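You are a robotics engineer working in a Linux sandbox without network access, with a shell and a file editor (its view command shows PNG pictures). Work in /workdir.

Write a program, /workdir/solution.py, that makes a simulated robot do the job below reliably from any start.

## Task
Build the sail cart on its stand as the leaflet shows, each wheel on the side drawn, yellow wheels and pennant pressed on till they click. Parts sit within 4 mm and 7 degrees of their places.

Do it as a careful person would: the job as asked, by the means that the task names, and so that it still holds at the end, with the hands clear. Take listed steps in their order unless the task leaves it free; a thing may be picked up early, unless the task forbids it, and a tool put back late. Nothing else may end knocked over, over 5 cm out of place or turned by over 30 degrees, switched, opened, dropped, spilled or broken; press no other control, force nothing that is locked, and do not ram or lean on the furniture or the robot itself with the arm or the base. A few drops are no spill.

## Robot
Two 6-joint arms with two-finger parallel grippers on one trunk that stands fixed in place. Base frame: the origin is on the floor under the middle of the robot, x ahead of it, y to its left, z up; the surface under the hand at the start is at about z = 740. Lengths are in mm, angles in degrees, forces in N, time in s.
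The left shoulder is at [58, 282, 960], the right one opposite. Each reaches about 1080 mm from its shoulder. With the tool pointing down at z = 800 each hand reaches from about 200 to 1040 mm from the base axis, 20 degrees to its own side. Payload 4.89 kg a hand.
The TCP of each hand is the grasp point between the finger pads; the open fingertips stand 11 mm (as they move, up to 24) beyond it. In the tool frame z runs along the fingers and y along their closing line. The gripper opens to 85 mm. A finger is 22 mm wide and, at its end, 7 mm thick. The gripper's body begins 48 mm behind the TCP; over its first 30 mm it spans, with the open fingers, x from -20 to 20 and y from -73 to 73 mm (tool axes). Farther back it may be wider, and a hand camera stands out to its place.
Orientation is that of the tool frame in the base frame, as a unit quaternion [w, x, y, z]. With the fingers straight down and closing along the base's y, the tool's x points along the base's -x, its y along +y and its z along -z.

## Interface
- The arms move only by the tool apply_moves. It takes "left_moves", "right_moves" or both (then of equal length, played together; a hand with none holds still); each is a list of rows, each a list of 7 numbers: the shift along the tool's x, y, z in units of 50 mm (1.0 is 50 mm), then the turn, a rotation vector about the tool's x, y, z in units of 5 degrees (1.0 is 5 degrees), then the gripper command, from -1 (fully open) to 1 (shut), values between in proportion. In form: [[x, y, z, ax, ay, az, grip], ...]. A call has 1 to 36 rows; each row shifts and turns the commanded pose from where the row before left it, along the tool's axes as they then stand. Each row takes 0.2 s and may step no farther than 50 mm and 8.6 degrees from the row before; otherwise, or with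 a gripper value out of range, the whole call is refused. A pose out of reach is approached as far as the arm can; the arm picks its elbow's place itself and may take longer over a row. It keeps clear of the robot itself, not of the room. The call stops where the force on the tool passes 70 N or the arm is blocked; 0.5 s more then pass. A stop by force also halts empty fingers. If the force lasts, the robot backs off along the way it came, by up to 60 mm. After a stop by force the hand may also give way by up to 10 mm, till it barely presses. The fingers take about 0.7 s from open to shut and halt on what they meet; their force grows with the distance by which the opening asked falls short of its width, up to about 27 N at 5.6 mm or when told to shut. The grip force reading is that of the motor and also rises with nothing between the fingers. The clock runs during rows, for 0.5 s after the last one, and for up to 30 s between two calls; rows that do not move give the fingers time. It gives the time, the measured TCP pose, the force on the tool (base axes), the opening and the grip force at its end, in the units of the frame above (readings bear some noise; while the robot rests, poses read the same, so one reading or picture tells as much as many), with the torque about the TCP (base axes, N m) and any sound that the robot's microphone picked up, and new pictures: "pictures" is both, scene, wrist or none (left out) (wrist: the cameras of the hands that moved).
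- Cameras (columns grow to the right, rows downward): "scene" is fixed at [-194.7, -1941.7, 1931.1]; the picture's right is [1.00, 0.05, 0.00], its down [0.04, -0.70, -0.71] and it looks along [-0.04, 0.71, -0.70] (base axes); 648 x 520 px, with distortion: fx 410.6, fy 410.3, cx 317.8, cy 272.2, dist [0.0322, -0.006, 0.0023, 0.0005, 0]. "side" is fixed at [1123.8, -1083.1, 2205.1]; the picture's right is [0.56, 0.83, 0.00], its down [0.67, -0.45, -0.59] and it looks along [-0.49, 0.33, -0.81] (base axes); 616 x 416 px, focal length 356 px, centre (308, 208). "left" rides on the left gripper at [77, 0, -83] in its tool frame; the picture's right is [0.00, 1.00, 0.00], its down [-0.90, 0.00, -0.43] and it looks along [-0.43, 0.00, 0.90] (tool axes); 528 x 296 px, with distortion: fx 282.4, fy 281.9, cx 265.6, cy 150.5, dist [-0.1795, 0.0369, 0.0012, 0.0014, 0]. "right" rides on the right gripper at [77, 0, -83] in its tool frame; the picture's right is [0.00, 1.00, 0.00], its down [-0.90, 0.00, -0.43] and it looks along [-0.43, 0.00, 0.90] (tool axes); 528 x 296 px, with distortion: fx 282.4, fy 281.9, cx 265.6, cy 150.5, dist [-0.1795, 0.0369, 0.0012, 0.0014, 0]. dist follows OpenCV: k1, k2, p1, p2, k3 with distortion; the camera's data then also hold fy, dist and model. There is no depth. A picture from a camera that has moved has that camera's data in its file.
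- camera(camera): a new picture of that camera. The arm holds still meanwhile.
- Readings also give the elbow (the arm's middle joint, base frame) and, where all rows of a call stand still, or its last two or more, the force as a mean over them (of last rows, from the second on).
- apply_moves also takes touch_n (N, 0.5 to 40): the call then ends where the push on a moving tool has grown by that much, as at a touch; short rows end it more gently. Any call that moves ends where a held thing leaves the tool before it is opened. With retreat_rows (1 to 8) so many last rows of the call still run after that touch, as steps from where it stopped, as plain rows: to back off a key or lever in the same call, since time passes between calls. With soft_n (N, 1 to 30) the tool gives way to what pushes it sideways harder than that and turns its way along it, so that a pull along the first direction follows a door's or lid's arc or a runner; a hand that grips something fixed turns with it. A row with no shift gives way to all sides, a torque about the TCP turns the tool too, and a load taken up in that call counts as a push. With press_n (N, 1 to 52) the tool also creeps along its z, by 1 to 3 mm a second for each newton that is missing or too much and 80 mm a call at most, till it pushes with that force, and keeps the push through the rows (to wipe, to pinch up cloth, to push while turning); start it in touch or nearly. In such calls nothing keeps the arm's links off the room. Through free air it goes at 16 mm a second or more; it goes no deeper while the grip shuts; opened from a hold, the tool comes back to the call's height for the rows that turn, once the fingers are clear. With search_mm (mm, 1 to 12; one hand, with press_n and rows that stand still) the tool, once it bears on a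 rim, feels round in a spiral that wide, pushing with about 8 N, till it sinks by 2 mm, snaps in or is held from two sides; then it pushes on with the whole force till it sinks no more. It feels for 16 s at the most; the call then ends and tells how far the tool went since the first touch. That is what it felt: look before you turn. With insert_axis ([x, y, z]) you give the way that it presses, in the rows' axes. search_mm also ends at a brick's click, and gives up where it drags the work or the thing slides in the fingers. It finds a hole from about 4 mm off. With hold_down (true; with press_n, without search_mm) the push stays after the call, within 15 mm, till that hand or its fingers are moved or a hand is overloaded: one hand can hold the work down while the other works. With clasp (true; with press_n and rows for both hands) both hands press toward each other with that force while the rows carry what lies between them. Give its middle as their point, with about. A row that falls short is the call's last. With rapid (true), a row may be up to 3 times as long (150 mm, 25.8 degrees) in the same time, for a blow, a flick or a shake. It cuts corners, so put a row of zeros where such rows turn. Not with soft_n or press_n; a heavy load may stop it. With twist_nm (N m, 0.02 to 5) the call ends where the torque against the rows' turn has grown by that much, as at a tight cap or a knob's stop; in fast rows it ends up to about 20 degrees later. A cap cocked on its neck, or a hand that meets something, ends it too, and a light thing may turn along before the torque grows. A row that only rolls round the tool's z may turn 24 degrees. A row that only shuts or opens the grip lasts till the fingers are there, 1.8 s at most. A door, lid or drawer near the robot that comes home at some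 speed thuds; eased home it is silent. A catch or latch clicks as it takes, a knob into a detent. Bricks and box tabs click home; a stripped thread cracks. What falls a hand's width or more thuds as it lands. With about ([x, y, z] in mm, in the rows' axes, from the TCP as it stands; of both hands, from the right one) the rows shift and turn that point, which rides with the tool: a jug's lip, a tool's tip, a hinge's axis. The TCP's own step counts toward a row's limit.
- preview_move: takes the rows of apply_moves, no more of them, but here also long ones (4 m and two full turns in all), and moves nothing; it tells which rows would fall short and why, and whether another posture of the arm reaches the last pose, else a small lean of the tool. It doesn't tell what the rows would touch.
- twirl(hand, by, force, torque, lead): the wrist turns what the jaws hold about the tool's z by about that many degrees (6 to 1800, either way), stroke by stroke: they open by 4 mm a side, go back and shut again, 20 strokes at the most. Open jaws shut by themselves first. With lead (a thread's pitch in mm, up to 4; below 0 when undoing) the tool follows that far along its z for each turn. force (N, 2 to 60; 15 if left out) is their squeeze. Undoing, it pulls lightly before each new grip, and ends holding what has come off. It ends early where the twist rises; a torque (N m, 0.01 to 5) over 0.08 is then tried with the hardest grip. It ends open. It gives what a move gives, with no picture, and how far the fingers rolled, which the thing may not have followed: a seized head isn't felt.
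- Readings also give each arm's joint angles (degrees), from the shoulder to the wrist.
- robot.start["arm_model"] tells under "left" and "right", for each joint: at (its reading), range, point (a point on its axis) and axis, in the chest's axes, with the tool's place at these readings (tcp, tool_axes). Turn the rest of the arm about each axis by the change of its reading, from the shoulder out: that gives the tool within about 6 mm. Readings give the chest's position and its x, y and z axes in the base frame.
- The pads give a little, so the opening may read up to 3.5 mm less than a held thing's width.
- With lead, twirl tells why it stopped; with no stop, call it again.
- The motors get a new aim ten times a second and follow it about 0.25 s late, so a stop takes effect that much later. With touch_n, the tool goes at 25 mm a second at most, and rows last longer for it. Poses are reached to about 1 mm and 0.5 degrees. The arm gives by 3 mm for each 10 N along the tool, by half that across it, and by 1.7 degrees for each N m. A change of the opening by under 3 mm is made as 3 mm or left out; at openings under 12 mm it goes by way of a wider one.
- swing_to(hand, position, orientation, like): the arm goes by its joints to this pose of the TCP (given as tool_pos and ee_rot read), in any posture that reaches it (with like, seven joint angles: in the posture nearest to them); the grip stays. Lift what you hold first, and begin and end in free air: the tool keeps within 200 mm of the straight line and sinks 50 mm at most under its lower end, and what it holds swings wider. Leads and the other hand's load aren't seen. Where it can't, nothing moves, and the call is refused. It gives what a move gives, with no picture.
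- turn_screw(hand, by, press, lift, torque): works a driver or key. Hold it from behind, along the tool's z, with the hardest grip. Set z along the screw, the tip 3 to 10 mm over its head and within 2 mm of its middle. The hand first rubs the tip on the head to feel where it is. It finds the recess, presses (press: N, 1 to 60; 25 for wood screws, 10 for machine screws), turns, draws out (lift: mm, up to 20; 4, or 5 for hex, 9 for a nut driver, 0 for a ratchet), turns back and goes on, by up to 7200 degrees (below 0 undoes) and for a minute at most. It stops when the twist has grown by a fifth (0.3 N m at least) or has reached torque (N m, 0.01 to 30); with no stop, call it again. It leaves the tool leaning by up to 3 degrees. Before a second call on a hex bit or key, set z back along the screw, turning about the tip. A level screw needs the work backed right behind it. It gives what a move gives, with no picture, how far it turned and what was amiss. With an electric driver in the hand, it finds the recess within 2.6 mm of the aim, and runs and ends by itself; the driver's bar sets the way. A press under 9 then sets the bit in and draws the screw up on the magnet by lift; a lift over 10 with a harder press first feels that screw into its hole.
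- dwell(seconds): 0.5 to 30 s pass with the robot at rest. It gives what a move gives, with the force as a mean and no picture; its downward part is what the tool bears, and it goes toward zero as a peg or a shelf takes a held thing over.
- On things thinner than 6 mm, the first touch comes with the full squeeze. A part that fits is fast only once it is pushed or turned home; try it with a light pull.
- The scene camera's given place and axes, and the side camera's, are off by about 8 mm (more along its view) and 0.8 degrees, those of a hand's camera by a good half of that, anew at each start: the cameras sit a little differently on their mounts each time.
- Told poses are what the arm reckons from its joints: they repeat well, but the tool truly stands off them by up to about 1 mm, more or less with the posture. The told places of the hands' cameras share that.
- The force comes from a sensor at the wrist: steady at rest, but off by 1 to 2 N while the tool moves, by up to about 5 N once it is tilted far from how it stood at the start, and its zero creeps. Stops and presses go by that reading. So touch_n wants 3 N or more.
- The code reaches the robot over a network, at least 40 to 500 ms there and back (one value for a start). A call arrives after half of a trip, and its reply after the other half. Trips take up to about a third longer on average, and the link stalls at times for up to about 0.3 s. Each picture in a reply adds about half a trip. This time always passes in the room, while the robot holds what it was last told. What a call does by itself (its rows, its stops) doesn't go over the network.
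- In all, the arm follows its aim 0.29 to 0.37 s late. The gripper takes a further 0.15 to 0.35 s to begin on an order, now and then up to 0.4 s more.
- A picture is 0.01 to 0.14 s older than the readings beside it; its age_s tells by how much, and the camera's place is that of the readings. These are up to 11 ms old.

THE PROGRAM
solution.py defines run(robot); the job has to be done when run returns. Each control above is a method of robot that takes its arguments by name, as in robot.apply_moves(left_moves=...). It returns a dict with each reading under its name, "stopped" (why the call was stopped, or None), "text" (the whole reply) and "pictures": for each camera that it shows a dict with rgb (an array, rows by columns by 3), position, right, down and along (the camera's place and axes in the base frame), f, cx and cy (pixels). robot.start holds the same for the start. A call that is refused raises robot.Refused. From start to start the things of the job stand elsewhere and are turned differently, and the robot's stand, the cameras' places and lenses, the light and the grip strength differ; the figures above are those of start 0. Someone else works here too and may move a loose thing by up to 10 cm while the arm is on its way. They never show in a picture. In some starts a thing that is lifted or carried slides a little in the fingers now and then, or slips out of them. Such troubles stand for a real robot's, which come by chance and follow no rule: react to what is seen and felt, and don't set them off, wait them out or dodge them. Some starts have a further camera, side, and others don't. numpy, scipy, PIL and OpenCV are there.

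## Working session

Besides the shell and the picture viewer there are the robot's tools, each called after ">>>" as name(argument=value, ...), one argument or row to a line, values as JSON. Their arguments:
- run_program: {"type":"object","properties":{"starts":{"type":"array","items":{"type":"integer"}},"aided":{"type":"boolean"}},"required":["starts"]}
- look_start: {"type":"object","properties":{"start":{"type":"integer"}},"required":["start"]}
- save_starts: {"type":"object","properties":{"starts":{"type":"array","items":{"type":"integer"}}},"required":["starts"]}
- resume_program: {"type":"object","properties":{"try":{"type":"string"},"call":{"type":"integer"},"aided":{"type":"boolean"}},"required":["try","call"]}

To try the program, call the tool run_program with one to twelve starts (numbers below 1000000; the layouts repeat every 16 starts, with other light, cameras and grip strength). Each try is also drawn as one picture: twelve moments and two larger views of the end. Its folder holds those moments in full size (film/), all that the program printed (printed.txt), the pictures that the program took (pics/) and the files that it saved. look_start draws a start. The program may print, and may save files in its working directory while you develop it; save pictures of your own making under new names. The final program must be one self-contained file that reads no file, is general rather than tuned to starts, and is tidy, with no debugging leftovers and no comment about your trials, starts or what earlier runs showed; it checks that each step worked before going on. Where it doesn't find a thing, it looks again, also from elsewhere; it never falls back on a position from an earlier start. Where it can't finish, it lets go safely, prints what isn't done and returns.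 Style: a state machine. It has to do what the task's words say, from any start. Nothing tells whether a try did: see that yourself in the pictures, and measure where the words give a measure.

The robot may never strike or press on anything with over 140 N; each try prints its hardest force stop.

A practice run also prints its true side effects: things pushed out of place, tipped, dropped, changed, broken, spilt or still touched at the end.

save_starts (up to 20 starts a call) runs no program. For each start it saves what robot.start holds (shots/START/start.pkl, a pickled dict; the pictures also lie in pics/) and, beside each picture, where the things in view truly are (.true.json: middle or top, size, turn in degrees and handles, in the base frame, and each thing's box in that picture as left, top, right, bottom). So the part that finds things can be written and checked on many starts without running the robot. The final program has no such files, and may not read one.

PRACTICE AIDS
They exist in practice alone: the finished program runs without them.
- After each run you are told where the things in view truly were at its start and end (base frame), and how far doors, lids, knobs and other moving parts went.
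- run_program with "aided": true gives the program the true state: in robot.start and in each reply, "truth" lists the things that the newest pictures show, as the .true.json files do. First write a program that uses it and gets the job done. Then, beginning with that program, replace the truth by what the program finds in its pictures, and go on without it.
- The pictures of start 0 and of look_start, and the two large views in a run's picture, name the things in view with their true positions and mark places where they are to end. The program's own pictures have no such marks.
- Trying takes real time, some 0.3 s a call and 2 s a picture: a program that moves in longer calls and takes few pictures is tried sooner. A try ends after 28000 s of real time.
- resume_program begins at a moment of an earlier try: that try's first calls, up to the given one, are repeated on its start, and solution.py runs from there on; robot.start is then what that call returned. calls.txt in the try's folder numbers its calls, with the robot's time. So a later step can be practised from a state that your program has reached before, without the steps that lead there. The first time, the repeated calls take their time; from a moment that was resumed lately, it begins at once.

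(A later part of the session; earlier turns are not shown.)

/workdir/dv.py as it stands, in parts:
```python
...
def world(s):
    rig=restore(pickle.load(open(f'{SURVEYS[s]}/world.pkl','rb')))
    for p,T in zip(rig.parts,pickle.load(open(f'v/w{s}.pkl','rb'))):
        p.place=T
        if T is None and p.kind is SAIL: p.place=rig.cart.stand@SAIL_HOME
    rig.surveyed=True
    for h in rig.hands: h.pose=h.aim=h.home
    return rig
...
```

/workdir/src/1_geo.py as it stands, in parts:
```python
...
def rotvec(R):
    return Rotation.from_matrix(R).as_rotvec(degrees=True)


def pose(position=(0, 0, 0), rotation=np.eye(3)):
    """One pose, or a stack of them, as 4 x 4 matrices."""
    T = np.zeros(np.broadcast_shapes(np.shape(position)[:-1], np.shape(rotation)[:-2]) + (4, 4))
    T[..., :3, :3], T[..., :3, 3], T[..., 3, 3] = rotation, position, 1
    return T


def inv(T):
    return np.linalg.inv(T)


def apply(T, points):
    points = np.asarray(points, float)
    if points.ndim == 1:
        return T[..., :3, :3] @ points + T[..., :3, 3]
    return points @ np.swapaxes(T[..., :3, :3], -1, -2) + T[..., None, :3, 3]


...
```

```bash
cd /workdir; cat src/5_world.py src/6_grasp.py
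```

```text
# ---------------------------------------------------------------- what is where, and the ways between

class Trouble(Exception):
    """A step went otherwise than planned; the state machine looks again and goes on from there."""


class Part:
    """A part, with its goal in the cart's frame and the part that it goes on, if any.

    Its place is in the frame of its carrier: the room, a hand or the cart.
    """

    def __init__(self, kind, goal, base=None):
        self.kind, self.goal, self.base = kind, goal, base
        self.carrier = self.place = self.last_seen = self.grasp = None

    @property
    def pose(self):
        return self.place if self.carrier is None or self.place is None else self.carrier.pose @ self.place

    @property
    def centre(self):
        return apply(self.pose, self.kind.centre)

    def put(self, T, carrier=None):
        self.carrier, self.place = carrier, T if carrier is None else inv(carrier.pose) @ T
        self.last_seen = self.centre

    def lose(self):
        self.last_seen = self.last_seen if self.place is None else self.centre
        self.carrier = self.place = None


class Hand:
    """A hand: its measured pose, the pose and the grip it was last told, and its camera."""

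    def __init__(self, name, reading):
        self.name, self.camera, self.order = name, Camera(), -1.
        self.home = pose((380, 480 * SIDE[name], 1080), DOWN)
        self.read(reading)
        self.aim = self.pose

    def read(self, reading):
        w, *xyz = reading[self.name + '_ee_rot']
        self.pose = pose(reading[self.name + '_tool_pos'] + self.camera.offset, Rotation.from_quat([*xyz, w]).as_matrix())
        self.opening, self.force = reading[self.name + '_opening'], np.array(reading[self.name + '_wrist_force'])

    @property
    def shape(self):
        return gripper(round(np.clip(self.opening, 0, 85)))


class Cart:
    """The chassis, which lies loose on its stand, and the stand's own pose."""

    def __init__(self, T):
        self.pose = self.stand = T


def line(A, B, count):
    """Poses from just after A to B, moving and turning evenly."""
    s = np.linspace(0, 1, count + 1)[1:]
    return pose(A[:3, 3] + np.outer(s, B[:3, 3] - A[:3, 3]), A[:3, :3] @ turn(rotvec(A[:3, :3].T @ B[:3, :3]), s))


def leg(hand, A, B, stride):
    """Rows from A to B, straight in position; a wide turn goes the way that the joints would take it."""
    joints = joints_for(hand.name, np.stack([A, B]))
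    length, swing = norm(B[:3, 3] - A[:3, 3]), norm(rotvec(A[:3, :3].T @ B[:3, :3]))
    count = int(max(length / stride, swing / 7, np.abs(joints[1] - joints[0]).max() / 9)) + 1
    poses = line(A, B, count)
    while swing > 30 or abs(joints[1, 5] - joints[0, 5]) > 150:
        poses = line(A, B, count)
        poses[:-1, :3, :3] = arm_at(hand.name, np.linspace(*joints, count + 1)[1:-1])[0][:, :3, :3]
        if norm(untwist(inv(np.vstack([[A], poses[:-1]])) @ poses)[:, 3:]).max() < 8:
            break
        count += 2
    return poses


def moved(T, shift):
    return pose(T[..., :3, 3] + shift, T[..., :3, :3])


def backed(T, distance):
    """Tool poses drawn back along the fingers."""
    return T @ pose(np.multiply.outer(distance, -Z))


UNSEEN = Shape([Solid(box((-640, 640), (-210, 300), (-59, 64)))])
SIGHTS = np.array([turn(Z, around) @ turn(X, 180 - tilt) @ turn(Z, roll) for tilt in (0, 18, 33, 47, 60, 72, 82)
                   for around in np.arange(0, 360, 18 if tilt else 360) for roll in np.arange(0, 360, 24)])


class World:
    """The hands, the cart and the parts; tells what is in the way and plans paths and views."""

    def __init__(self, start):
        self.hands = self.left, self.right = [Hand(name, start) for name in SIDE]
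        self.cart, self.surveyed = None, False
        axles, mast = [Part(AXLE, pose((x, -53.5, AXLE_Z), ACROSS)) for x in AXLE_X], Part(MAST, pose((MAST_X, 0, MAST_Z)))
        self.parts = axles + [Part(kind, axle.goal @ pose(z * Z), axle) for kind, z in ((BEAD, 82), (WHEEL, 94.5)) for axle in axles]
        self.parts += [Part(SEAT, pose((SEAT_X, 0, 0))), Part(NOSE, pose((NOSE_X, 0, 0))), mast]
        self.parts += [Part(kind, mast.goal @ pose(z * Z), mast) for kind, z in ((SAIL, 47), (PENNANT, 170))]

    def other(self, hand):
        return self.right if hand is self.left else self.left

    def held(self, hand):
        return next((part for part in self.parts if part.carrier is hand), None)

    def loose(self):
        return [part for part in self.parts if part.carrier is None and part.place is not None]

    def things(self, *but):
        """The bodies that stand on the board, save the given parts (or the cart)."""
        found = [(shape, self.cart.stand) for shape in (HOLDERS, PINS, STAND, LABEL)]
        found += [(CHASSIS, self.cart.pose)] * (self.cart not in but)
        return found + [(part.kind.shape, part.pose) for part in self.parts if part.place is not None and part not in but]

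    def obstacles(self, *but):
        room = [BOARD, TABLE, LEAFLET, WALL] + [UNSEEN] * (not self.surveyed)
        homes = [(MAST.shape, self.cart.stand @ MAST_HOME), (SAIL.shape, self.cart.stand @ SAIL_HOME)] * (not self.surveyed)
        return [(shape, self.cart.stand) for shape in room] + homes + self.things(*but)

    def floors(self, place):
        """The heights of what a part near this place may rest on."""
        inside = np.min((420, 170) - np.abs(apply(inv(self.cart.stand), place))[:2])
        return [BOARD_Z] * int(inside > -20) + [TABLE_Z] * int(inside < 20)

    def room(self, hand, poses, shape, bodies, load=None, beside=None):
        """The least gap at each tool pose between the bodies and the gripper, its arm and its load, given as (shape, grip).

        beside is the other arm's (tool pose, gripper), if it counts.
        """
        least = np.where(np.isfinite(strain(hand.name, poses)), 6., -9.)
        balls, radii = arm_balls(hand.name, poses)
        least = np.minimum(least, (gaps(balls, bodies, 80) - radii).min(1) - 6)
        if beside:
            theirs, their_radii = arm_balls(OTHER[hand.name], beside[0])
            least = np.minimum(least, (norm(balls[:, :, None] - theirs) - radii[:, None] - their_radii).min((1, 2)) - 20)
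            least = np.minimum(least, (gaps(balls, [beside[::-1]], 90) - radii).min(1) - 15)
            least = np.minimum(least, (gaps(apply(inv(poses), theirs), [(shape, np.eye(4))], 90) - their_radii).min(1) - 15)
            bodies = [*bodies, beside[::-1]]
        for mover, offset in [(shape, np.eye(4))] + [load] * bool(load):
            left = least > -3
            least[left] = np.minimum(least[left], clearance(mover, poses[left] @ offset, bodies))
        return least

    def room_now(self, hand, poses):
        """The gaps for a hand as it is, with its load, and with the other arm where it stands."""
        part, other = self.held(hand), self.other(hand)
        return self.room(hand, poses, hand.shape, self.obstacles(part), part and (part.kind.shape, part.place), (other.pose, other.shape))

    def route(self, hand, goal):
        """Rows that take the hand to the goal through free air, as low as may be; None if there is no way."""
        start, stride = hand.aim, 30 if self.held(hand) else 45
        ends, known = self.room_now(hand, np.stack([start, goal])), {}
        if ends[1] < 0:
            return None

        def free(poses):
            """Near its ends a path may be as tight as they are."""
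            away = np.stack([norm(poses[:, :3, 3] - T[:3, 3]) + norm(rotvec(T[:3, :3].T @ poses[:, :3, :3])) for T in (start, goal)], 1)
            return (self.room_now(hand, poses) > np.minimum((ends + 0.06 * away).min(1) - 0.7, 5)).all()

        def rows(A, B):
            key = A.tobytes() + B.tobytes()
            if key not in known:
                poses = leg(hand, A, B, stride)
                fine = np.vstack([line(a, b, 4) for a, b in zip([A, *poses], poses)])
                smooth = np.abs(np.diff(joints_for(hand.name, fine), axis=0)).max() < 10
                known[key] = [*poses, B] if smooth and free(poses) and free(fine) else None
            return known[key]

        def raised(T, z):
            return moved(T, Z * max(z - T[2, 3], 0))

        low = min(start[2, 3], goal[2, 3])
        ways = [[]] + [[raised(start, low + rise), raised(goal, low + rise)] for rise in (25, 60, 100, 150, 210, 280)]
        for rise in (0, 60, 150, 260):
            A, B = raised(backed(start, 40), low + rise), raised(backed(goal, 40), low + rise)
            half = leg(hand, A, B, 20)
            half = half[len(half) // 2]
            for shift in ((0, 0, 80), (-120, 0, 30), (-60, 130 * SIDE[hand.name], 60), (-220, 100 * SIDE[hand.name], 120)):
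                ways.append([backed(start, 40), A, moved(half, shift), B, backed(goal, 40)])
            ways += [[A, pose(A[:3, 3], B[:3, :3]), B], [A, pose(B[:3, 3], A[:3, :3]), B], [A, hand.home, B]]
        for way in ways:
            stops, path = [start, *way, goal], []
            for A, B in zip(stops, stops[1:]):
                if not np.allclose(A, B):
                    if rows(A, B) is None:
                        break
                    path += rows(A, B)
            else:
                return path

    def way_to_view(self, hand, points, subjects, wish, distances):
        """Rows to a pose from which the hand's camera sees the points; wish gives camera poses their cost."""
        mount, target = hand.camera.mount.value, (points.min(0) + points.max(0)) / 2
        views = np.vstack([pose(target - SIGHTS[:, :, 2] * distance, SIGHTS @ turn(X, -7)) for distance in distances])
        tools = views @ inv(mount)
        travel = np.abs(joints_for(hand.name, tools) - joints_for(hand.name, hand.aim))
        cost = wish(views) + strain(hand.name, tools) + travel @ (1, 1, 1, 1, 1, 0.5) / 500
        other = self.other(hand)
        bodies = [*self.things(*subjects), (other.shape, other.pose)]
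        own = [(hand.shape, np.eye(4))] + [(part.kind.shape, part.place) for part in self.parts if part.carrier is hand]
        order = np.argsort(cost)[:np.isfinite(cost).sum()]
        blocked, ranked = {}, []
        for batch in np.array_split(order, len(order) // 100 + 1):
            if ranked and len(batch) and cost[batch[0]] > min(ranked)[0] and len(ranked) > 8:
                break
            for i in batch[self.room_now(hand, tools[batch]) > 5] if len(batch) else ():
                key = views[i, :3, 3].round().tobytes()
                if key not in blocked:
                    blocked[key] = hidden(views[i, :3, 3], points, bodies)
                local = apply(inv(views[i]), points)
                unseen = blocked[key] | (np.abs(local[:, :2]) > local[:, 2:] * (0.95, 0.5)).any(1)
                unseen |= hidden(mount[:3, 3], apply(mount, local), own)
                ranked.append((cost[i] + 6 * unseen.mean(), i))
        for _, i in sorted(ranked)[:10]:
            path = self.route(hand, tools[i])
            if path is not None:
                return path


def novelty(target, pictures, axis=None):
    """A wish for views that tell most about the target's place (across the axis) beyond what the pictures tell."""
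    def evidence(eyes):
        sight = unit(target - eyes)
        return (np.eye(3) - sight[..., None] * sight[..., None, :]) * (170 / norm(target - eyes))[..., None, None] ** 2

    known = sum((evidence(picture.eye) for picture in pictures), 0.08 * np.eye(3))
    matters = np.eye(3) if axis is None else np.eye(3) - 0.9 * np.outer(axis, axis)
    return lambda views: 2 * np.log(np.trace(matters @ inv(known + evidence(views[:, :3, 3])), axis1=1, axis2=2))


# ---------------------------------------------------------------- choosing grasps, hand-overs and places to put things

STANDOFF, HOVER, HAND_OVER_COST = 38., 7., 3.
Choice = namedtuple('Choice', 'cost hand grasp tool')


def lean(tools):
    return angle(tools[..., :3, 2], -Z)


def approach(part):
    """The way that a part goes in, in the cart's frame."""
    return part.goal[:3, 2] * np.sign(part.kind.travel)


def shortlist(choices, count):
    """The cheapest few choices of each family of grasps, for each hand."""
    families = {}
    for choice in sorted(choices, key=lambda choice: choice.cost):
        families.setdefault((choice.hand, choice.grasp.family), []).append(choice)
    return [choice for family in families.values() for choice in family[:count]]


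def gap_between(giver, taker, relative):
    """The least gap between two grippers, shut to these widths, as one comes to the relative poses and the other leaves."""
    gap = clearance(gripper(taker), relative, [(gripper(giver), np.eye(4))], 3)
    for back in 0, 14, STANDOFF:
        for mover, stayer, poses in (taker, giver, relative), (giver, taker, inv(relative)):
            ok = gap > 0.5
            gap[ok] = np.minimum(gap[ok], clearance(gripper(spread(mover, 5)), backed(poses[ok], back), [(gripper(stayer), np.eye(4))], 3))
    return gap


def pairings(kind, givers, takers):
    """Yields (cost, giver, taker, taker's tool in the part's frame) for grasps that can hold the part together, cheapest first."""
    pairs = [(a, b) for a in givers for b in takers if a.hand is not b.hand]
    if not pairs:
        return
    theirs = kind.spins @ np.array([b.grasp.tool for _, b in pairs])[:, None]
    relative = inv(np.array([a.grasp.tool for a, _ in pairs]))[:, None] @ theirs
    spread_angle = angle(relative[..., :3, 2], Z)
    cost = np.array([a.cost + b.cost for a, b in pairs])[:, None] + HAND_OVER_COST + ((spread_angle - 100) / 60) ** 2
    order = np.argsort(np.where(spread_angle > 58, cost, np.inf), axis=None)[:(spread_angle > 58).sum()]
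    widths, waiting = np.array([(a.grasp.width, b.grasp.width) for a, b in pairs]), []
    for start in range(0, len(order), 150):
        i, spin = np.unravel_index(order[start:start + 150], cost.shape)
        waiting.sort(key=lambda found: found[0])
        while waiting and waiting[0][0] <= cost[i[0], spin[0]]:
            yield waiting.pop(0)
        for both in np.unique(widths[i], axis=0):
            same = (widths[i] == both).all(1)
            for n, k, gap in zip(i[same], spin[same], gap_between(*map(int, both), relative[i[same], spin[same]])):
                if gap > 1.2:
                    waiting.append((cost[n, k] + 0.25 * (3 - gap), *pairs[n], theirs[n, k]))
    yield from sorted(waiting, key=lambda found: found[0])


class Planner(World):
    """Finds how a part gets from where it is to its goal."""

    def choices(self, frames, grasps, hands, cost_of, gap_of):
        """For each hand and grasp, the cheapest tool pose over the part's frames that has room."""
        found, widths = [], np.array([grasp.width for grasp in grasps])
        tools = frames @ np.array([grasp.tool for grasp in grasps])[:, None]
        lowest = apply(tools[..., 2:3, :] * np.ones((4, 1)), gripper(30).points[::2])[..., 0].min(-1)
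        for hand in hands:
            cost = np.where(lowest > TABLE_Z - 4, cost_of(tools) + strain(hand.name, tools), np.inf)
            cost += np.array([grasp.cost for grasp in grasps])[:, None]
            best = np.full(len(grasps), np.inf)
            for _ in range(min(len(frames), 7)):
                for width in np.unique(widths):
                    i = np.flatnonzero((widths == width) & (cost.min(1) < best - 0.2))
                    k = cost[i].argmin(1)
                    for n, spin, gap in zip(i, k, gap_of(hand, tools[i, k], int(width)) if len(i) else ()):
                        total = cost[n, spin] + 0.5 * max(3 - gap, 0)
                        if gap > 0.6 and total < best[n]:
                            best[n] = total
                            found.append(Choice(total, hand, grasps[n], tools[n, spin]))
                        cost[n, (spin + np.array([-1, 1])) % len(frames)] += 0.4
                        cost[n, spin] = np.inf
        return list({(choice.hand, id(choice.grasp)): choice for choice in found}.values())

    def sweep(self, hand, stages, bodies):
        """The least gap over stages of (tool poses, opening, gap to spare)."""
        least = np.full(len(stages[0][0]), 6.)
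        for tools, opening, spare in stages:
            ok = least > 0
            if ok.any():
                least[ok] = np.minimum(least[ok], self.room(hand, tools[ok], gripper(opening), bodies) - spare)
        return least

    @staticmethod
    def pick_stages(part, tools, width):
        lift = 35 if part.kind in (MAST, SAIL) else 8
        return [(tools, width, 0), (moved(tools, lift * Z), width, 0)] + [(backed(tools, d), spread(width), d / 12) for d in (0, 14, STANDOFF)]

    def fit_stages(self, part, tools, width):
        way, length = self.cart.pose[:3, :3] @ approach(part), abs(part.kind.travel) + HOVER
        stages = [(moved(tools, -way * d), width, 0) for d in np.linspace(0, length, int(length / 25) + 2)]
        return stages + [(backed(tools, d), spread(width, 4), 0) for d in (0, 14, STANDOFF)]

    def picks(self, part, *ignored):
        bodies = self.obstacles(part, *ignored)
        return self.choices(part.pose @ part.kind.spins[:24], part.kind.grasps, self.hands, lambda tools: (lean(tools) / 50) ** 2,
                            lambda hand, tools, width: self.sweep(hand, self.pick_stages(part, tools, width), bodies))

    def fits(self, part, grasps, hands, *ignored):
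        """Choices for fitting the part by these grasps; those whose own camera sees the joint come cheaper."""
        goal, bodies = self.cart.pose @ part.goal, self.obstacles(part, *ignored)
        grasps = [grasp._replace(cost=grasp.cost + grasp.fit_cost) for grasp in grasps if grasp.fit_cost < NEVER]
        hands = [hand for hand in hands if part.kind is not WHEEL or hand is self.far_hand]

        def cost_of(tools):
            local = apply(inv(tools @ CAMERA), apply(goal, part.kind.mouth + 4 * np.sign(part.kind.travel) * Z))
            framed = (np.abs(local[..., :2]) < local[..., 2:] * (0.9, 0.48)).all(-1)
            return (lean(tools) / 70) ** 2 + 0.8 * ~framed

        return self.choices(goal @ part.kind.spins, grasps, hands, cost_of,
                            lambda hand, tools, width: self.sweep(hand, self.fit_stages(part, tools, width), bodies)) if grasps else []

    @property
    def far_hand(self):
        """The hand that reaches the yellow wheels' side best."""
        return min(self.hands, key=lambda hand: norm(apply(self.cart.stand, (0, 50, 0)) - shoulder(hand.name) - 50 * SIDE[hand.name] * -Y))

    def meeting(self, part, giver, taker, tool):
        """A pose for the part, low over free board, at which the giver's hand can hand it to the taker's tool; or None."""
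        spots = np.array([(x, y, z) for x in (-270, -210, -150, 150, 220) for y in (-70, -10, 50) for z in (45, 70, 100, 140, 190)], float)
        spots = np.vstack([spots, [(x, -110, z) for x in (-70, 0, 70) for z in (70, 100, 140, 190)]])
        turned = SIGHTS[::2] @ giver.grasp.tool[:3, :3].T
        spot_cost = spots[:, 2] / 60 + np.maximum(-spots[:, 1], 0) / 80
        turn_cost = (angle(SIGHTS[::2, :, 2], -Z) / 80) ** 4 + (angle(turned @ tool[:3, 2], -Z) / 80) ** 4
        turned, turn_cost = turned[turn_cost < 3], turn_cost[turn_cost < 3]
        poses = pose(apply(self.cart.stand, spots - 48 * Z)[:, None] - turned @ part.kind.centre, turned).reshape(-1, 4, 4)
        A, B = poses @ giver.grasp.tool, poses @ tool
        cost = (spot_cost[:, None] + turn_cost).ravel() + strain(giver.hand.name, A) + strain(taker.hand.name, B)
        order, bodies = np.argsort(cost)[:min(np.isfinite(cost).sum(), 1500)], self.obstacles(part)
        for start in range(0, len(order), 100):
            i = order[start:start + 100]
            for hand, tools, width in (giver.hand, A, giver.grasp.width), (taker.hand, B, taker.grasp.width):
                i = i[self.sweep(hand, [(backed(tools[i], d), spread(width), 0) for d in (0, STANDOFF)], bodies) > 5.9]
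            for n in i[clearance(part.kind.shape, poses[i], bodies, 20) > 19][:12]:
                beside = A[n], gripper(giver.grasp.width)
                if self.room(taker.hand, backed(B[n], np.array([0, STANDOFF])), gripper(taker.grasp.width), [], None, beside).min() > 0.5:
                    return poses[n]

    def hand_over_plan(self, part, givers, takers, limit=np.inf):
        """The cheapest hand-over under the limit: (cost, giver, taker, taker's tool in the part's frame, part's pose)."""
        for _, found in zip(range(6), pairings(part.kind, givers, takers)):
            if found[0] < limit:
                place = self.meeting(part, *found[1:])
                if place is not None:
                    return *found, place

    def chain(self, part, starts, direct, finishes):
        """The start to take, and the hand-over that follows it (None if it can be fitted as it is); None if there is no way."""
        starts, finishes = shortlist(starts, 4), shortlist(finishes, 3)
        cost, start = min(direct, key=lambda option: option[0], default=(np.inf, None))
        found = self.hand_over_plan(part, starts, finishes, cost)
        if found or start:
            return (found[1], found[2:]) if found else (start, None)
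        relays = []
        for grasp in sorted(part.kind.grasps, key=lambda grasp: grasp.cost + abs(np.sin(2 * np.arccos(grasp.tool[2, 2])))):
            for hand in self.hands:
                relay = Choice(grasp.cost, hand, grasp, None)
                onward = len(relays) < 30 and next(pairings(part.kind, [relay], finishes), None)
                if onward and sum(r.grasp.family == grasp.family for r in relays) < 8:
                    relays.append(relay._replace(cost=onward[0]))
        found = self.hand_over_plan(part, starts, relays)
        return found and (found[1], found[2:])

    def plan_pick(self, part, *ignored):
        """The pick that begins the cheapest way to the part's goal, and the choices for fitting it."""
        starts, finishes = self.picks(part, *ignored), self.fits(part, part.kind.grasps, self.hands, *ignored)
        by_grasp = {(choice.hand, choice.grasp.tool.tobytes()): choice.cost for choice in finishes}
        direct = [(start.cost + by_grasp[key], start) for start in starts for key in [(start.hand, start.grasp.tool.tobytes())] if key in by_grasp]
        found = starts and finishes and self.chain(part, starts, direct, finishes)
        return (found[0] if found else None), finishes
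```

```bash
cd /workdir; cat src/7_rig.py src/hooks.py x_survey.py dv.py fake.py t8.py
```

```text
# ---------------------------------------------------------------- moving and looking

class Rig(Planner):
    """The robot in its world: plays paths, works the fingers, takes pictures and keeps track of the parts."""

    def __init__(self, robot):
        super().__init__(robot.start)
        self.robot = robot

    def call(self, paths, **options):
        """One call of apply_moves that takes the hands through these poses; gives the reply."""
        moves = {}
        for hand, poses in paths.items():
            steps = untwist(inv(np.array([hand.aim, *poses[:-1]])) @ np.array(poses)) / (50, 50, 50, 5, 5, 5)
            moves[hand.name + '_moves'] = [[*step, hand.order] for step in steps.tolist()]
        reply = self.robot.apply_moves(**moves, **options)
        for hand in self.hands:
            hand.read(reply)
            if hand in paths:
                hand.aim = hand.pose if reply['stopped'] else paths[hand][-1]
        if 'left the tool' in (reply['stopped'] or ''):
            for hand in paths:
                if self.held(hand) and (len(paths) == 1 or hand.name + ' hand' in reply['stopped']):
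                    self.held(hand).lose()
            raise Trouble('a part left the fingers')
        return reply

    def play(self, hand, poses):
        """Moves the hand through poses in free air."""
        poses = [*poses, poses[-1]] if len(poses) else []
        for i in range(0, len(poses), 36):
            stopped = self.call({hand: poses[i:i + 36]})['stopped']
            if stopped:
                raise Trouble(stopped)
        if norm(hand.pose[:3, 3] - hand.aim[:3, 3]) > 2.5:
            hand.aim = hand.pose

    def slide(self, hand, goal, stride=15.):
        """Moves the hand straight to the goal."""
        self.play(hand, leg(hand, hand.aim, goal, stride))

    def travel(self, hand, goal):
        path = self.route(hand, goal)
        if path is None:
            raise Trouble(f'no free way for the {hand.name} hand')
        self.play(hand, path)

    def go_home(self, hand):
        if norm(hand.aim[:3, 3] - hand.home[:3, 3]) > 5:
            self.travel(hand, hand.home)

    def fingers(self, hand, opening):
        order = float(np.clip(1 - 2 * opening / 85, -1, 1))
        if order != hand.order:
            hand.order = order
            self.call({hand: [hand.aim]})

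    def snap(self, hand, data=None):
        data = data or self.robot.camera(camera=hand.name)['pictures'][hand.name]
        return Picture(data, hand.camera, [(h.shape, h.pose) for h in self.hands])

    def look(self, hand, points, subjects, wish, distances=(160, 200, 260)):
        """A picture of the points from the best place that the hand can get to; None if there is none."""
        path = self.way_to_view(hand, points, subjects, wish, distances)
        if path is not None:
            self.play(hand, path)
            return self.snap(hand)

    def find_cart(self, pictures):
        """The chassis' pose from pictures of cameras not yet calibrated; None if it isn't in them."""
        best, found = 0.7, None
        for picture in pictures:
            for pixel, area, _ in sorted(blobs(picture, 'wood', 0), key=lambda blob: -blob[1])[:3]:
                place = picture.on_level(pixel, DECK_Z - 10)
                if area * (norm(place - picture.eye) / picture.f) ** 2 > 2500:
                    windows = [Window(picture, CART, place, 60, [])]
                    for T in candidates(CART, windows, place, attitudes(CART, [Z]), BOARD_Z, 3):
                        merit, T = refine(CART, [picture], windows, T, (15, 15, 3, 1, 1, 10), [])
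                        if merit > best:
                            best, found = merit, pose((*T[:2, 3], DECK_Z), turn(Z, rotvec(T[:3, :3])[2]))
        return found

    def calibrate(self, hand):
        """Views the chassis from all sides, and fits its pose, the camera's mount and its colour cast."""
        def variety(views):
            alike = [np.einsum('nij,ij->n', views[:, :3, :3], picture.view[:3, :3]) for picture in pictures]
            return np.max(alike, 0) + np.abs(views[:, 2, 2] + 0.7) if pictures else 6 * views[:, 2, 2]

        self.go_home(self.other(hand))
        pictures, T = [], self.cart.stand
        while len(pictures) < 5:
            picture = self.look(hand, apply(T, CHASSIS.cloud[::90]), [self.cart], variety, (190, 230))
            T = T if pictures or picture is None else self.find_cart([picture])
            if picture is None or T is None:
                raise Trouble('the chassis cannot be viewed')
            pictures.append(picture)
            cart = Unknown(pose((*T[:2, 3], DECK_Z), T[:3, :3]), (8, 8, 0.6, 0.15, 0.15, 2))
            share = fit(pictures, [(CHASSIS_ON_STAND, cart)], (), (14, 10, 6, 4, 2.5, 1.5, 1.5), True)[0]
            T = cart.value
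        if share < 0.6:
            raise Trouble('the camera could not be calibrated')
        board = apply(T, np.mgrid[-200:200:12, -130:130:12, -48:-47].reshape(3, -1).T)
        colours = [p.rgb[tuple(p.project(board[p.shows(board, self.things(), 8)]).astype(int).T[::-1])] for p in pictures]
        hand.camera.gain = hand.camera.gain * BOARD_RGB / np.median(np.vstack(colours), 0)
        return T

    def agree_on_cart(self, poses):
        """Sets the cart midway between where the two arms reckon it, and notes how far off each is."""
        middle = line(*poses, 2)[0]
        self.cart = Cart(pose((*middle[:2, 3], DECK_Z), turn(Z, rotvec(middle[:3, :3])[2])))
        for hand, T in zip(self.hands, poses):
            shift = self.cart.pose[:3, 3] - T[:3, 3]
            hand.camera.offset, hand.pose, hand.aim = hand.camera.offset + shift, moved(hand.pose, shift), moved(hand.aim, shift)

    def nearer_hand(self, place):
        return min(self.hands, key=lambda hand: norm(place - shoulder(hand.name)))

    def overview(self, place, slant=-Z, distances=(290,)):
        """A wide picture of the board round a place, by the nearer hand that is free."""
        hand = self.nearer_hand(place)
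        hand = self.other(hand) if self.held(hand) else hand
        self.go_home(self.other(hand))
        self.fingers(hand, 85)
        points = place + np.mgrid[-200:201:100, -60:61:60, 0:1].reshape(3, -1).T @ self.cart.stand[:3, :3].T
        return self.look(hand, points, [self.cart, *self.parts], lambda views: angle(views[:, :3, 2], slant) / 15, distances)

    def best_pictures(self, kind, place, pictures, bodies):
        """Up to three of the pictures that show a place well and from different sides."""
        points = place + box(*[(-1, 1)] * 3) * min(kind.shape.radius / 2, 20) * (1, 1, 0.3)
        shares = {picture: picture.shows(points, bodies).mean() for picture in pictures}
        chosen, pictures = [], [picture for picture in pictures if shares[picture] > 0.4]
        while pictures and len(chosen) < 3:
            wish = novelty(place, chosen)
            chosen.append(min(pictures, key=lambda picture: wish(picture.view[None])[0] - 3 * shares[picture]))
            pictures.remove(chosen[-1])
        return chosen

    def sightings(self, kind, pictures):
        """Places on the table where the pictures show a kind's colour that nothing known explains, the likeliest first."""
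        usual = sum(solid.volume for solid in kind.shape.solids if solid.colour == kind.colour) ** (2 / 3) * 1.5
        usual, places, things = {SAIL: 3000, BEAD: 130}.get(kind, usual), [], self.things()
        for picture in pictures:
            explained = picture.cover(things, lambda solid, _: solid.colour in (kind.colour, 'wood', 'timber', 'brown', None))
            for pixel, area, length in blobs(picture, kind.colour, cv2.dilate(explained, np.ones((5, 5)))):
                place = picture.on_level(pixel, BOARD_Z + 8)
                scale, slant = norm(place - picture.eye) / picture.f, picture.ray(pixel) @ picture.view[:3, 2]
                size = area * scale ** 2 * slant ** 3 / usual
                near = gaps(place, [(TABLE, self.cart.stand)], 30) < 22 and gaps(place + 25 * Z, [(LEAFLET, self.cart.stand)]) > 0
                if near and 0.15 < size < 4 and length * scale * slant ** 2 < 2.2 * kind.shape.radius:
                    places.append((place, 1 / (1 + np.log(size) ** 2)))
        groups = []
        while places:
            close = [[(q, w) for q, w in places if norm(p - q) < 5 + kind.shape.radius / 2] for p, _ in places]
            members, weights = zip(*max(close, key=lambda group: sum(w for _, w in group)))
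            middle = np.average(members, 0, weights)
            chances = sum(picture.shows(middle[None], things)[0] for picture in pictures)
            groups.append((sum(weights) / (chances + 1), middle))
            places = [(p, w) for p, w in places if not any(p is q for q in members)]
        return [middle for _, middle in sorted(groups, key=lambda group: -group[0])]

    def identify(self, pictures):
        """Finds the missing parts in the pictures, as far as they show."""
        for kind, home in (SAIL, SAIL_HOME), (MAST, MAST_HOME):
            part, T = next(part for part in self.parts if part.kind is kind), self.cart.stand @ home
            chosen = self.best_pictures(kind, apply(T, kind.centre), pictures, self.things()) if part.place is None else []
            if chosen:
                windows = [Window(picture, kind, apply(T, kind.centre), 10, self.things()) for picture in chosen]
                merit, T = refine(kind, chosen, windows, T, (3, 3, 1, 2, 2, 6), self.things())
                if merit > 0.6:
                    part.put(T)
        for kind in SAIL, AXLE, WHEEL, SEAT, NOSE, MAST, PENNANT, BEAD:
            missing = [part for part in self.parts if part.kind is kind and part.place is None]
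            for place in self.sightings(kind, pictures)[:8] if missing else ():
                chosen = self.best_pictures(kind, place, pictures, self.things())
                if missing and chosen:
                    merit, T = recognise(kind, chosen, place, self.things(), self.floors(place))
                    if merit > 0.6 and clearance(kind.shape, T[None], self.things())[0] > -3:
                        missing.pop().put(T)


# ---------------------------------------------------------------- development hooks
import pickle, time, traceback
np.set_printoptions(precision=2, suppress=True, linewidth=220)
LOG = open('log.txt', 'w')
T0 = time.time()
STATE = {'n': 0, 'calls': 0, 't': 0}


def log(*a):
    __import__('builtins').print(f"[{STATE['calls']} t{STATE['t']:.0f} w{time.time() - T0:.0f}]", *a, file=LOG, flush=True)


def show(T):
    return 'None' if T is None else f'{T[:3, 3].round(1)} z{T[:3, 2].round(2)} x{T[:3, 0].round(2)}'


def dump_world(self):
    return dict(cart=None if self.cart is None else (self.cart.pose, self.cart.stand), surveyed=self.surveyed,
                parts=[(p.place, None if p.carrier is None else getattr(p.carrier, 'name', 'cart'), p.last_seen, p.goal) for p in self.parts],
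                hands=[(h.pose, h.aim, h.opening, h.order, h.camera.mount.change.copy(), h.camera.gain, h.camera.offset) for h in self.hands])


_snap, _call = Rig.snap, Rig.call


def snap(self, hand, data=None):
    if data is None:
        data = self.robot.camera(camera=hand.name)['pictures'][hand.name]
        STATE['calls'] += 1
    p = _snap(self, hand, data)
    p.n = STATE['n']
    data = dict(data)
    data['rgb'] = cv2.imencode('.png', data['rgb'])[1]
    pickle.dump(dict(data=data, hand=hand.name, world=dump_world(self), call=STATE['calls']), open(f'p{p.n:03d}.pkl', 'wb'))
    log('pic', p.n, hand.name)
    STATE['n'] += 1
    return p


def call(self, paths, **options):
    goal = {h: p[-1] for h, p in paths.items()}
    apply_moves, box = self.robot.apply_moves, {}
    STATE['calls'] += 1
    try:
        box['r'] = _call(self, paths, **options)
        return box['r']
    finally:
        r = box.get('r', {})
        STATE['t'] = r.get('t', STATE['t'])
        for h in paths:
            log('  mv', h.name[0], len(paths[h]), options or '', h.pose[:3, 3], 'err', h.pose[:3, 3] - goal[h][:3, 3],
                round(float(norm(rotvec(h.pose[:3, :3].T @ goal[h][:3, :3]))), 1), 'F', h.force, 'op', h.opening)
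        if r.get('stopped') or options or 'sound' in r:
            log('  TEXT', ' | '.join(l for l in r.get('text', '').split('\n') if not l.startswith(('left_', 'right_', 'chest', 't:'))))


Rig.snap, Rig.call = snap, call


def traced(owner, name, brief=lambda r: ''):
    f = owner[name] if isinstance(owner, dict) else getattr(owner, name)

    def g(*a, **k):
        t = time.time()
        r = f(*a, **k)
        log(name, *[getattr(getattr(x, 'kind', x), 'name', '') for x in a if hasattr(getattr(x, 'kind', x), 'name')], brief(r), f'({time.time() - t:.1f}s)')
        return r
    if isinstance(owner, dict):
        owner[name] = g
    else:
        setattr(owner, name, g)


traced(globals(), 'recognise', lambda r: f'{r[0]:.2f} {show(r[1])}')
traced(World, 'way_to_view', lambda r: None if r is None else len(r))


def run(robot):
    rig = Rig(robot)
    try:
        first = [rig.snap(h, robot.start['pictures'][h.name]) for h in rig.hands]
        rig.cart = Cart(rig.find_cart(first))
        log('cart', show(rig.cart.pose))
        rig.agree_on_cart([rig.calibrate(hand) for hand in rig.hands])
        log('cart', show(rig.cart.pose), [(h.camera.mount.change, h.camera.gain, h.camera.offset) for h in rig.hands])
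        pictures = []
        for x, y in (110, -90), (110, 90), (340, 90), (340, -90), (-150, -90), (-150, 90), (-390, 90), (-390, -90):
            pictures.append(rig.overview(apply(rig.cart.stand, (x, y, -48))))
        pass
        for p in rig.parts:
            log(p.kind.name, show(p.pose))
        pickle.dump(dump_world(rig), open('world.pkl', 'wb'))
    except Exception:
        log(traceback.format_exc())
# offline helpers
from lib import *
import pickle,json,glob,time
np.set_printoptions(precision=2,suppress=True,linewidth=200)
def truth(s):
    th={}
    for f in glob.glob(f'shots/{s}/pics/*.true.json'):
        for t in json.load(open(f))['things']: th[(t['name'],tuple(t['centre']))]=t
    return list(th.values())
def rd(r,h):
    q=r[h+'_ee_rot']; return pose(r[h+'_tool_pos'],Rotation.from_quat([*q[1:],q[0]]).as_matrix())
def draw(p,items,centre=None,half=60,size=400,gamma=0.8,flip=True):
    if centre is None: o=np.zeros(2); sc=size/CANVAS[0]; wh=(size,int(CANVAS[1]*sc))
    else: o=p.project(np.array(centre,float))-half; sc=size/(2*half); wh=(size,size)
    im=cv2.warpAffine(p.rgb,np.c_[np.eye(2),-o]*sc,wh,flags=cv2.INTER_CUBIC)
    im=np.ascontiguousarray((np.clip(im/255,0,1)**gamma*255).astype('uint8'))
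    for sh,T in items:
        P=sh.visible(apply(inv(T),p.eye),max(2.,5/sc)/282)[0]; W=apply(T,P)
        if not len(W): continue
        W=W[p.shows(W,[i for i in items if i[1] is not T],-0.3)]
        for u in (p.project(W)-o)*sc:
            if abs(u).max()<5000: cv2.circle(im,(int(u[0]*16),int(u[1]*16)),14,(255,0,255),-1,cv2.LINE_AA,4)
    return np.ascontiguousarray(im[::-1,::-1]) if flip else im
def label(im,t):
    cv2.putText(im,t,(3,14),0,0.45,(0,0,0),3); cv2.putText(im,t,(3,14),0,0.45,(255,255,0),1); return im
def tile(ims,cols,out='v/a.png'):
    h=max(i.shape[0] for i in ims);w=max(i.shape[1] for i in ims)
    M=np.zeros((h*((len(ims)+cols-1)//cols),w*cols,3),'uint8')
    for k,i in enumerate(ims): M[k//cols*h:k//cols*h+i.shape[0],k%cols*w:k%cols*w+i.shape[1]]=i
    cv2.imwrite(out,M[:,:,::-1])
class Still:
    def __init__(s,st): s.start=st
def restore(w,rig=None):
    if rig is None:
        rig=Rig(Still(pickle.load(open('shots/0/start.pkl','rb'))))
    if w['cart'] is not None: rig.cart=Cart(w['cart'][1]); rig.cart.pose=w['cart'][0]
    rig.surveyed=w['surveyed']
    for h,(T,aim,op,order,ch,gain,off) in zip(rig.hands,w['hands']):
        h.pose,h.aim,h.opening,h.order=T,aim,op,order; h.camera.mount.change=ch.copy(); h.camera.gain=gain; h.camera.offset=off
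    for p,(place,car,last,goal) in zip(rig.parts,w['parts']):
        p.place,p.last_seen,p.goal=place,last,goal; p.carrier={None:None,'left':rig.left,'right':rig.right,'cart':rig.cart}[car]
    return rig
def loadpic(f,rig):
    d=pickle.load(open(f,'rb')); data=dict(d['data']); data['rgb']=cv2.imdecode(data['rgb'],1)
    h=rig.left if d['hand']=='left' else rig.right
    p=Picture(data,h.camera,[(gripper(round(np.clip(x[2],0,85))),x[0]) for x in d['world']['hands']]); p.world=d['world']; p.hand=d['hand']; p.name=f[-7:-4]; p.call=d['call']
    return p
def show(T):
    return 'None' if T is None else f'{T[:3, 3].round(1)} z{T[:3, 2].round(2)} x{T[:3, 0].round(2)}'
SURVEYS={int(d.split('start')[1]):d for d in sorted(glob.glob('runs/00[78]_start*'))}
EXTRA={1:[('axle bead',(497,335,757)),('axle bead',(460,316,757))],14:[('mast pennant',(846,-249,756))]}
def truths(s): return [(t['name'],tuple(t['centre'])) for t in truth(s)]+EXTRA.get(s,[])
def survey(s):
    rig=restore(pickle.load(open(f'{SURVEYS[s]}/world.pkl','rb')))
    for p in rig.parts: p.place=None
    return rig,[loadpic(f,rig) for f in sorted(glob.glob(f'{SURVEYS[s]}/p*.pkl'))[12:]]
def world(s):
    rig=restore(pickle.load(open(f'{SURVEYS[s]}/world.pkl','rb')))
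    for p,T in zip(rig.parts,pickle.load(open(f'v/w{s}.pkl','rb'))):
        p.place=T
        if T is None and p.kind is SAIL: p.place=rig.cart.stand@SAIL_HOME
    rig.surveyed=True
    for h in rig.hands: h.pose=h.aim=h.home
    return rig
def desc(c): return None if c is None else f'{c.hand.name[0]} {c.grasp.family} w{c.grasp.width} z{c.grasp.tool[:3,2].round(1)} c{c.cost:.1f}'+('' if c.tool is None else f' lean{lean(c.tool):.0f}')
# a kinematic stand-in for the robot, for planner tests
from dv import *
class Fake:
    def __init__(s,st):
        s.start=st; s.T={h:rd(st,h) for h in SIDE}; s.op={h:85. for h in SIDE}; s.rows=0
    def apply_moves(s,**k):
        for h in SIDE:
            for r in k.get(h+'_moves',[]):
                r=np.array(r); assert norm(r[:3])<=1 and norm(r[3:6])*5<=8.6,r
                s.T[h]=s.T[h]@twist(r[:6]*(50,50,50,5,5,5)); s.op[h]=(1-r[6])*42.5; s.rows+=1
        out={'stopped':None,'text':''}
        for h in SIDE:
            q=Rotation.from_matrix(s.T[h][:3,:3]).as_quat()
            out.update({h+'_tool_pos':s.T[h][:3,3].tolist(),h+'_ee_rot':[q[3],*q[:3]],h+'_opening':s.op[h],h+'_wrist_force':[0,0,0]})
        return out
    def camera(s,camera):
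        d=dict(s.start['pictures'][camera]); V=s.T[camera]@CAMERA
        d.update(position=V[:3,3],right=V[:3,0],down=V[:3,1],along=V[:3,2]); return {'pictures':{camera:d}}
from dv import *
import sys
t=time.time(); print([len(k.grasps) for k in (AXLE,BEAD,WHEEL,SEAT,NOSE,MAST,SAIL,PENNANT)],time.time()-t)
for s in map(int,sys.argv[1:]):
    rig=world(s); print('START',s)
    for p in rig.parts:
        t=time.time(); starts=rig.picks(p); t1=time.time(); fin=rig.fits(p,p.kind.grasps,rig.hands); t2=time.time()
        by={(c.hand,c.grasp.tool.tobytes()):c.cost for c in fin}
        direct=[(a.cost+by[k],a) for a in starts for k in [(a.hand,a.grasp.tool.tobytes())] if k in by]
        r=starts and fin and rig.chain(p,starts,direct,fin)
        print(f'{p.kind.name} {len(starts)} {len(fin)} {t1-t:.1f} {t2-t1:.1f} {time.time()-t2:.1f}s', r and (desc(r[0]), r[1] and (desc(r[1][0]),apply(inv(rig.cart.stand),apply(r[1][2],p.kind.centre)).round().tolist())))
        p.put(rig.cart.pose@p.goal,rig.cart)
```

```bash
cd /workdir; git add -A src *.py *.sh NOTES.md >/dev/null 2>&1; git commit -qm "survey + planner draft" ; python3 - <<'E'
from dv import *
for s in [0,1,2,3,5,7,9,10,12,13,14,15]:
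    r=world(s); print(s,'cart',r.cart.stand[:3,3].round(),round(rotvec(r.cart.stand[:3,:3])[2],1))
    print('   ',' | '.join(f"{p.kind.name[:4]} {apply(inv(r.cart.stand),p.centre).round().astype(int).tolist()} up{p.pose[2,2]:.1f}" for p in r.parts if p.place is not None))
E
ls runs/008*start10* | head -30
```

```text
0 cart [724.  45. 799.] -90.0
    axle [-429, 27, -40] up0.9 | axle [-280, -34, -38] up1.0 | bead [-62, -132, -42] up1.0 | bead [-265, -118, -42] up1.0 | yell [-386, -84, -42] up1.0 | yell [-226, 90, -42] up1.0 | seat [396, -11, -29] up1.0 | nose [300, -53, -33] up1.0 | mast [190, 100, 50] up1.0 | sail [310, 70, 9] up1.0 | penn [271, -157, -42] up-0.0
1 cart [625.  95. 799.] -89.9
    axle [-417, -57, -37] up1.0 | axle [-33, 114, -38] up1.0 | bead [-221, -164, -42] up1.0 | bead [-240, -128, -42] up1.0 | yell [-370, 157, -42] up1.0 | yell [-160, -135, -41] up1.0 | seat [163, -121, -29] up1.0 | nose [323, -75, -33] up1.0 | mast [190, 99, 51] up1.0 | sail [310, 69, 9] up1.0 | penn [271, -139, -42] up-0.0
2 cart [775.  45. 799.] -90.0
    axle [-185, -177, -40] up0.9 | axle [-241, 5, -38] up1.0 | bead [-361, 177, -52] up-0.0 | bead [-239, 125, -42] up1.0 | yell [-351, -121, -42] up1.0 | yell [-73, -176, -44] up0.9 | seat [419, -161, -29] up1.0 | nose [295, -150, -34] up1.0 | mast [190, 100, 50] up1.0 | sail [310, 70, 9] up1.0 | penn [235, 11, -41] up-0.0
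3 cart [675.  96. 799.] -89.9
    axle [-279, -180, -41] up0.9 | axle [106, -154, -39] up1.0 | bead [-231, 185, -53] up1.0 | bead [-166, -20, -42] up1.0 | yell [6, 92, -42] up1.0 | yell [-147, 104, -42] up1.0 | seat [130, 91, -29] up1.0 | nose [243, -8, -33] up1.0 | mast [190, 100, 51] up1.0 | sail [310, 70, 9] up1.0 | penn [374, -21, -41] up0.0
5 cart [725.  45. 799.] -90.2
    axle [-276, -178, -41] up0.9 | axle [-192, 46, -38] up1.0 | bead [-230, 162, -42] up1.0 | bead [-173, -36, -42] up1.0 | yell [-362, 137, -42] up1.0 | yell [16, 106, -42] up1.0 | seat [23, -168, -29] up1.0 | nose [310, 120, -33] up1.0 | mast [189, 100, 50] up1.0 | sail [310, 70, 9] up1.0 | penn [352, -129, -41] up0.0
7 cart [675.  -5. 799.] -90.2
    axle [-13, -127, -38] up1.0 | axle [-121, 88, -38] up1.0 | bead [-255, -81, -42] up1.0 | bead [-449, 58, -52] up-0.0 | yell [-339, -145, -42] up1.0 | yell [-377, -69, -42] up1.0 | seat [346, -164, -29] up1.0 | nose [258, -112, -33] up1.0 | mast [190, 101, 51] up1.0 | sail [310, 70, 10] up1.0 | penn [280, -9, -41] up-0.0
9 cart [725.  94. 799.] -90.1
    axle [-39, -179, -41] up0.9 | axle [104, -111, -38] up1.0 | bead [-72, 144, -42] up1.0 | bead [-136, 111, -42] up1.0 | yell [-385, -73, -41] up1.0 | yell [-196, 30, -41] up1.0 | seat [-8, 104, -28] up1.0 | nose [296, -53, -32] up1.0 | mast [189, 100, 51] up1.0 | sail [310, 69, 10] up1.0 | penn [349, 144, -40] up-0.0
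10 cart [775. 145. 799.] -90.0
    axle [-332, 104, -38] up1.0 | axle [-372, -11, -38] up1.0 | bead [-254, -9, -42] up1.0 | bead [-238, 64, -43] up1.0 | yell [-25, 70, -42] up1.0 | yell [-167, 47, -42] up1.0 | seat [163, -120, -29] up1.0 | nose [301, -125, -33] up1.0 | mast [190, 100, 50] up1.0 | sail [310, 70, 9] up1.0 | penn [361, -124, -42] up0.0
12 cart [675.  46. 799.] -89.9
    axle [-122, -130, -38] up1.0 | axle [-147, 22, -39] up1.0 | bead [-360, 67, -42] up1.0 | bead [-399, 56, -42] up1.0 | yell [-276, -135, -42] up1.0 | yell [-151, 141, -42] up1.0 | seat [152, -105, -29] up1.0 | nose [365, -133, -34] up1.0 | mast [189, 100, 51] up1.0 | sail [310, 69, 9] up1.0 | penn [257, 140, -41] up-0.0
13 cart [725.  44. 799.] -90.0
    axle [-83, 99, -38] up1.0 | axle [-197, 37, -37] up1.0 | bead [-100, 13, -42] up1.0 | bead [-360, -57, -43] up1.0 | yell [-276, -36, -42] up1.0 | yell [-56, -133, -42] up1.0 | seat [184, 5, -28] up1.0 | nose [333, -89, -33] up1.0 | mast [190, 100, 50] up1.0 | sail [310, 70, 9] up1.0 | penn [206, -163, -41] up-0.0
14 cart [725.  95. 799.] -90.1
    axle [-170, -133, -38] up1.0 | axle [46, -165, -38] up1.0 | bead [-620, -215, -56] up0.4 | bead [-441, 33, -52] up-0.0 | yell [-407, -28, -43] up1.0 | yell [-114, 118, -42] up1.0 | seat [190, -30, -28] up1.0 | nose [265, -146, -33] up1.0 | mast [190, 100, 50] up1.0 | sail [310, 70, 9] up1.0 | penn [354, 125, -41] up-0.0
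15 cart [575.  45. 799.] -89.8
    axle [-107, 132, -38] up1.0 | axle [72, 77, -38] up1.0 | bead [-334, -152, -42] up1.0 | bead [-155, -14, -43] up1.0 | yell [-390, -62, -42] up1.0 | yell [-375, 72, -42] up1.0 | seat [347, -194, -35] up0.7 | nose [342, 9, -33] up1.0 | mast [190, 99, 51] up1.0 | sail [310, 68, 9] up1.0 | penn [244, 149, -42] up0.0
calls.txt
film
film.png
log.txt
p000.pkl
p001.pkl
p002.pkl
p003.pkl
p004.pkl
p005.pkl
p006.pkl
p007.pkl
p008.pkl
p009.pkl
p010.pkl
p011.pkl
p012.pkl
p013.pkl
p014.pkl
p015.pkl
p016.pkl
p017.pkl
p018.pkl
p019.pkl
pics
printed.txt
solution.py
world.pklbash: git: command not found
```

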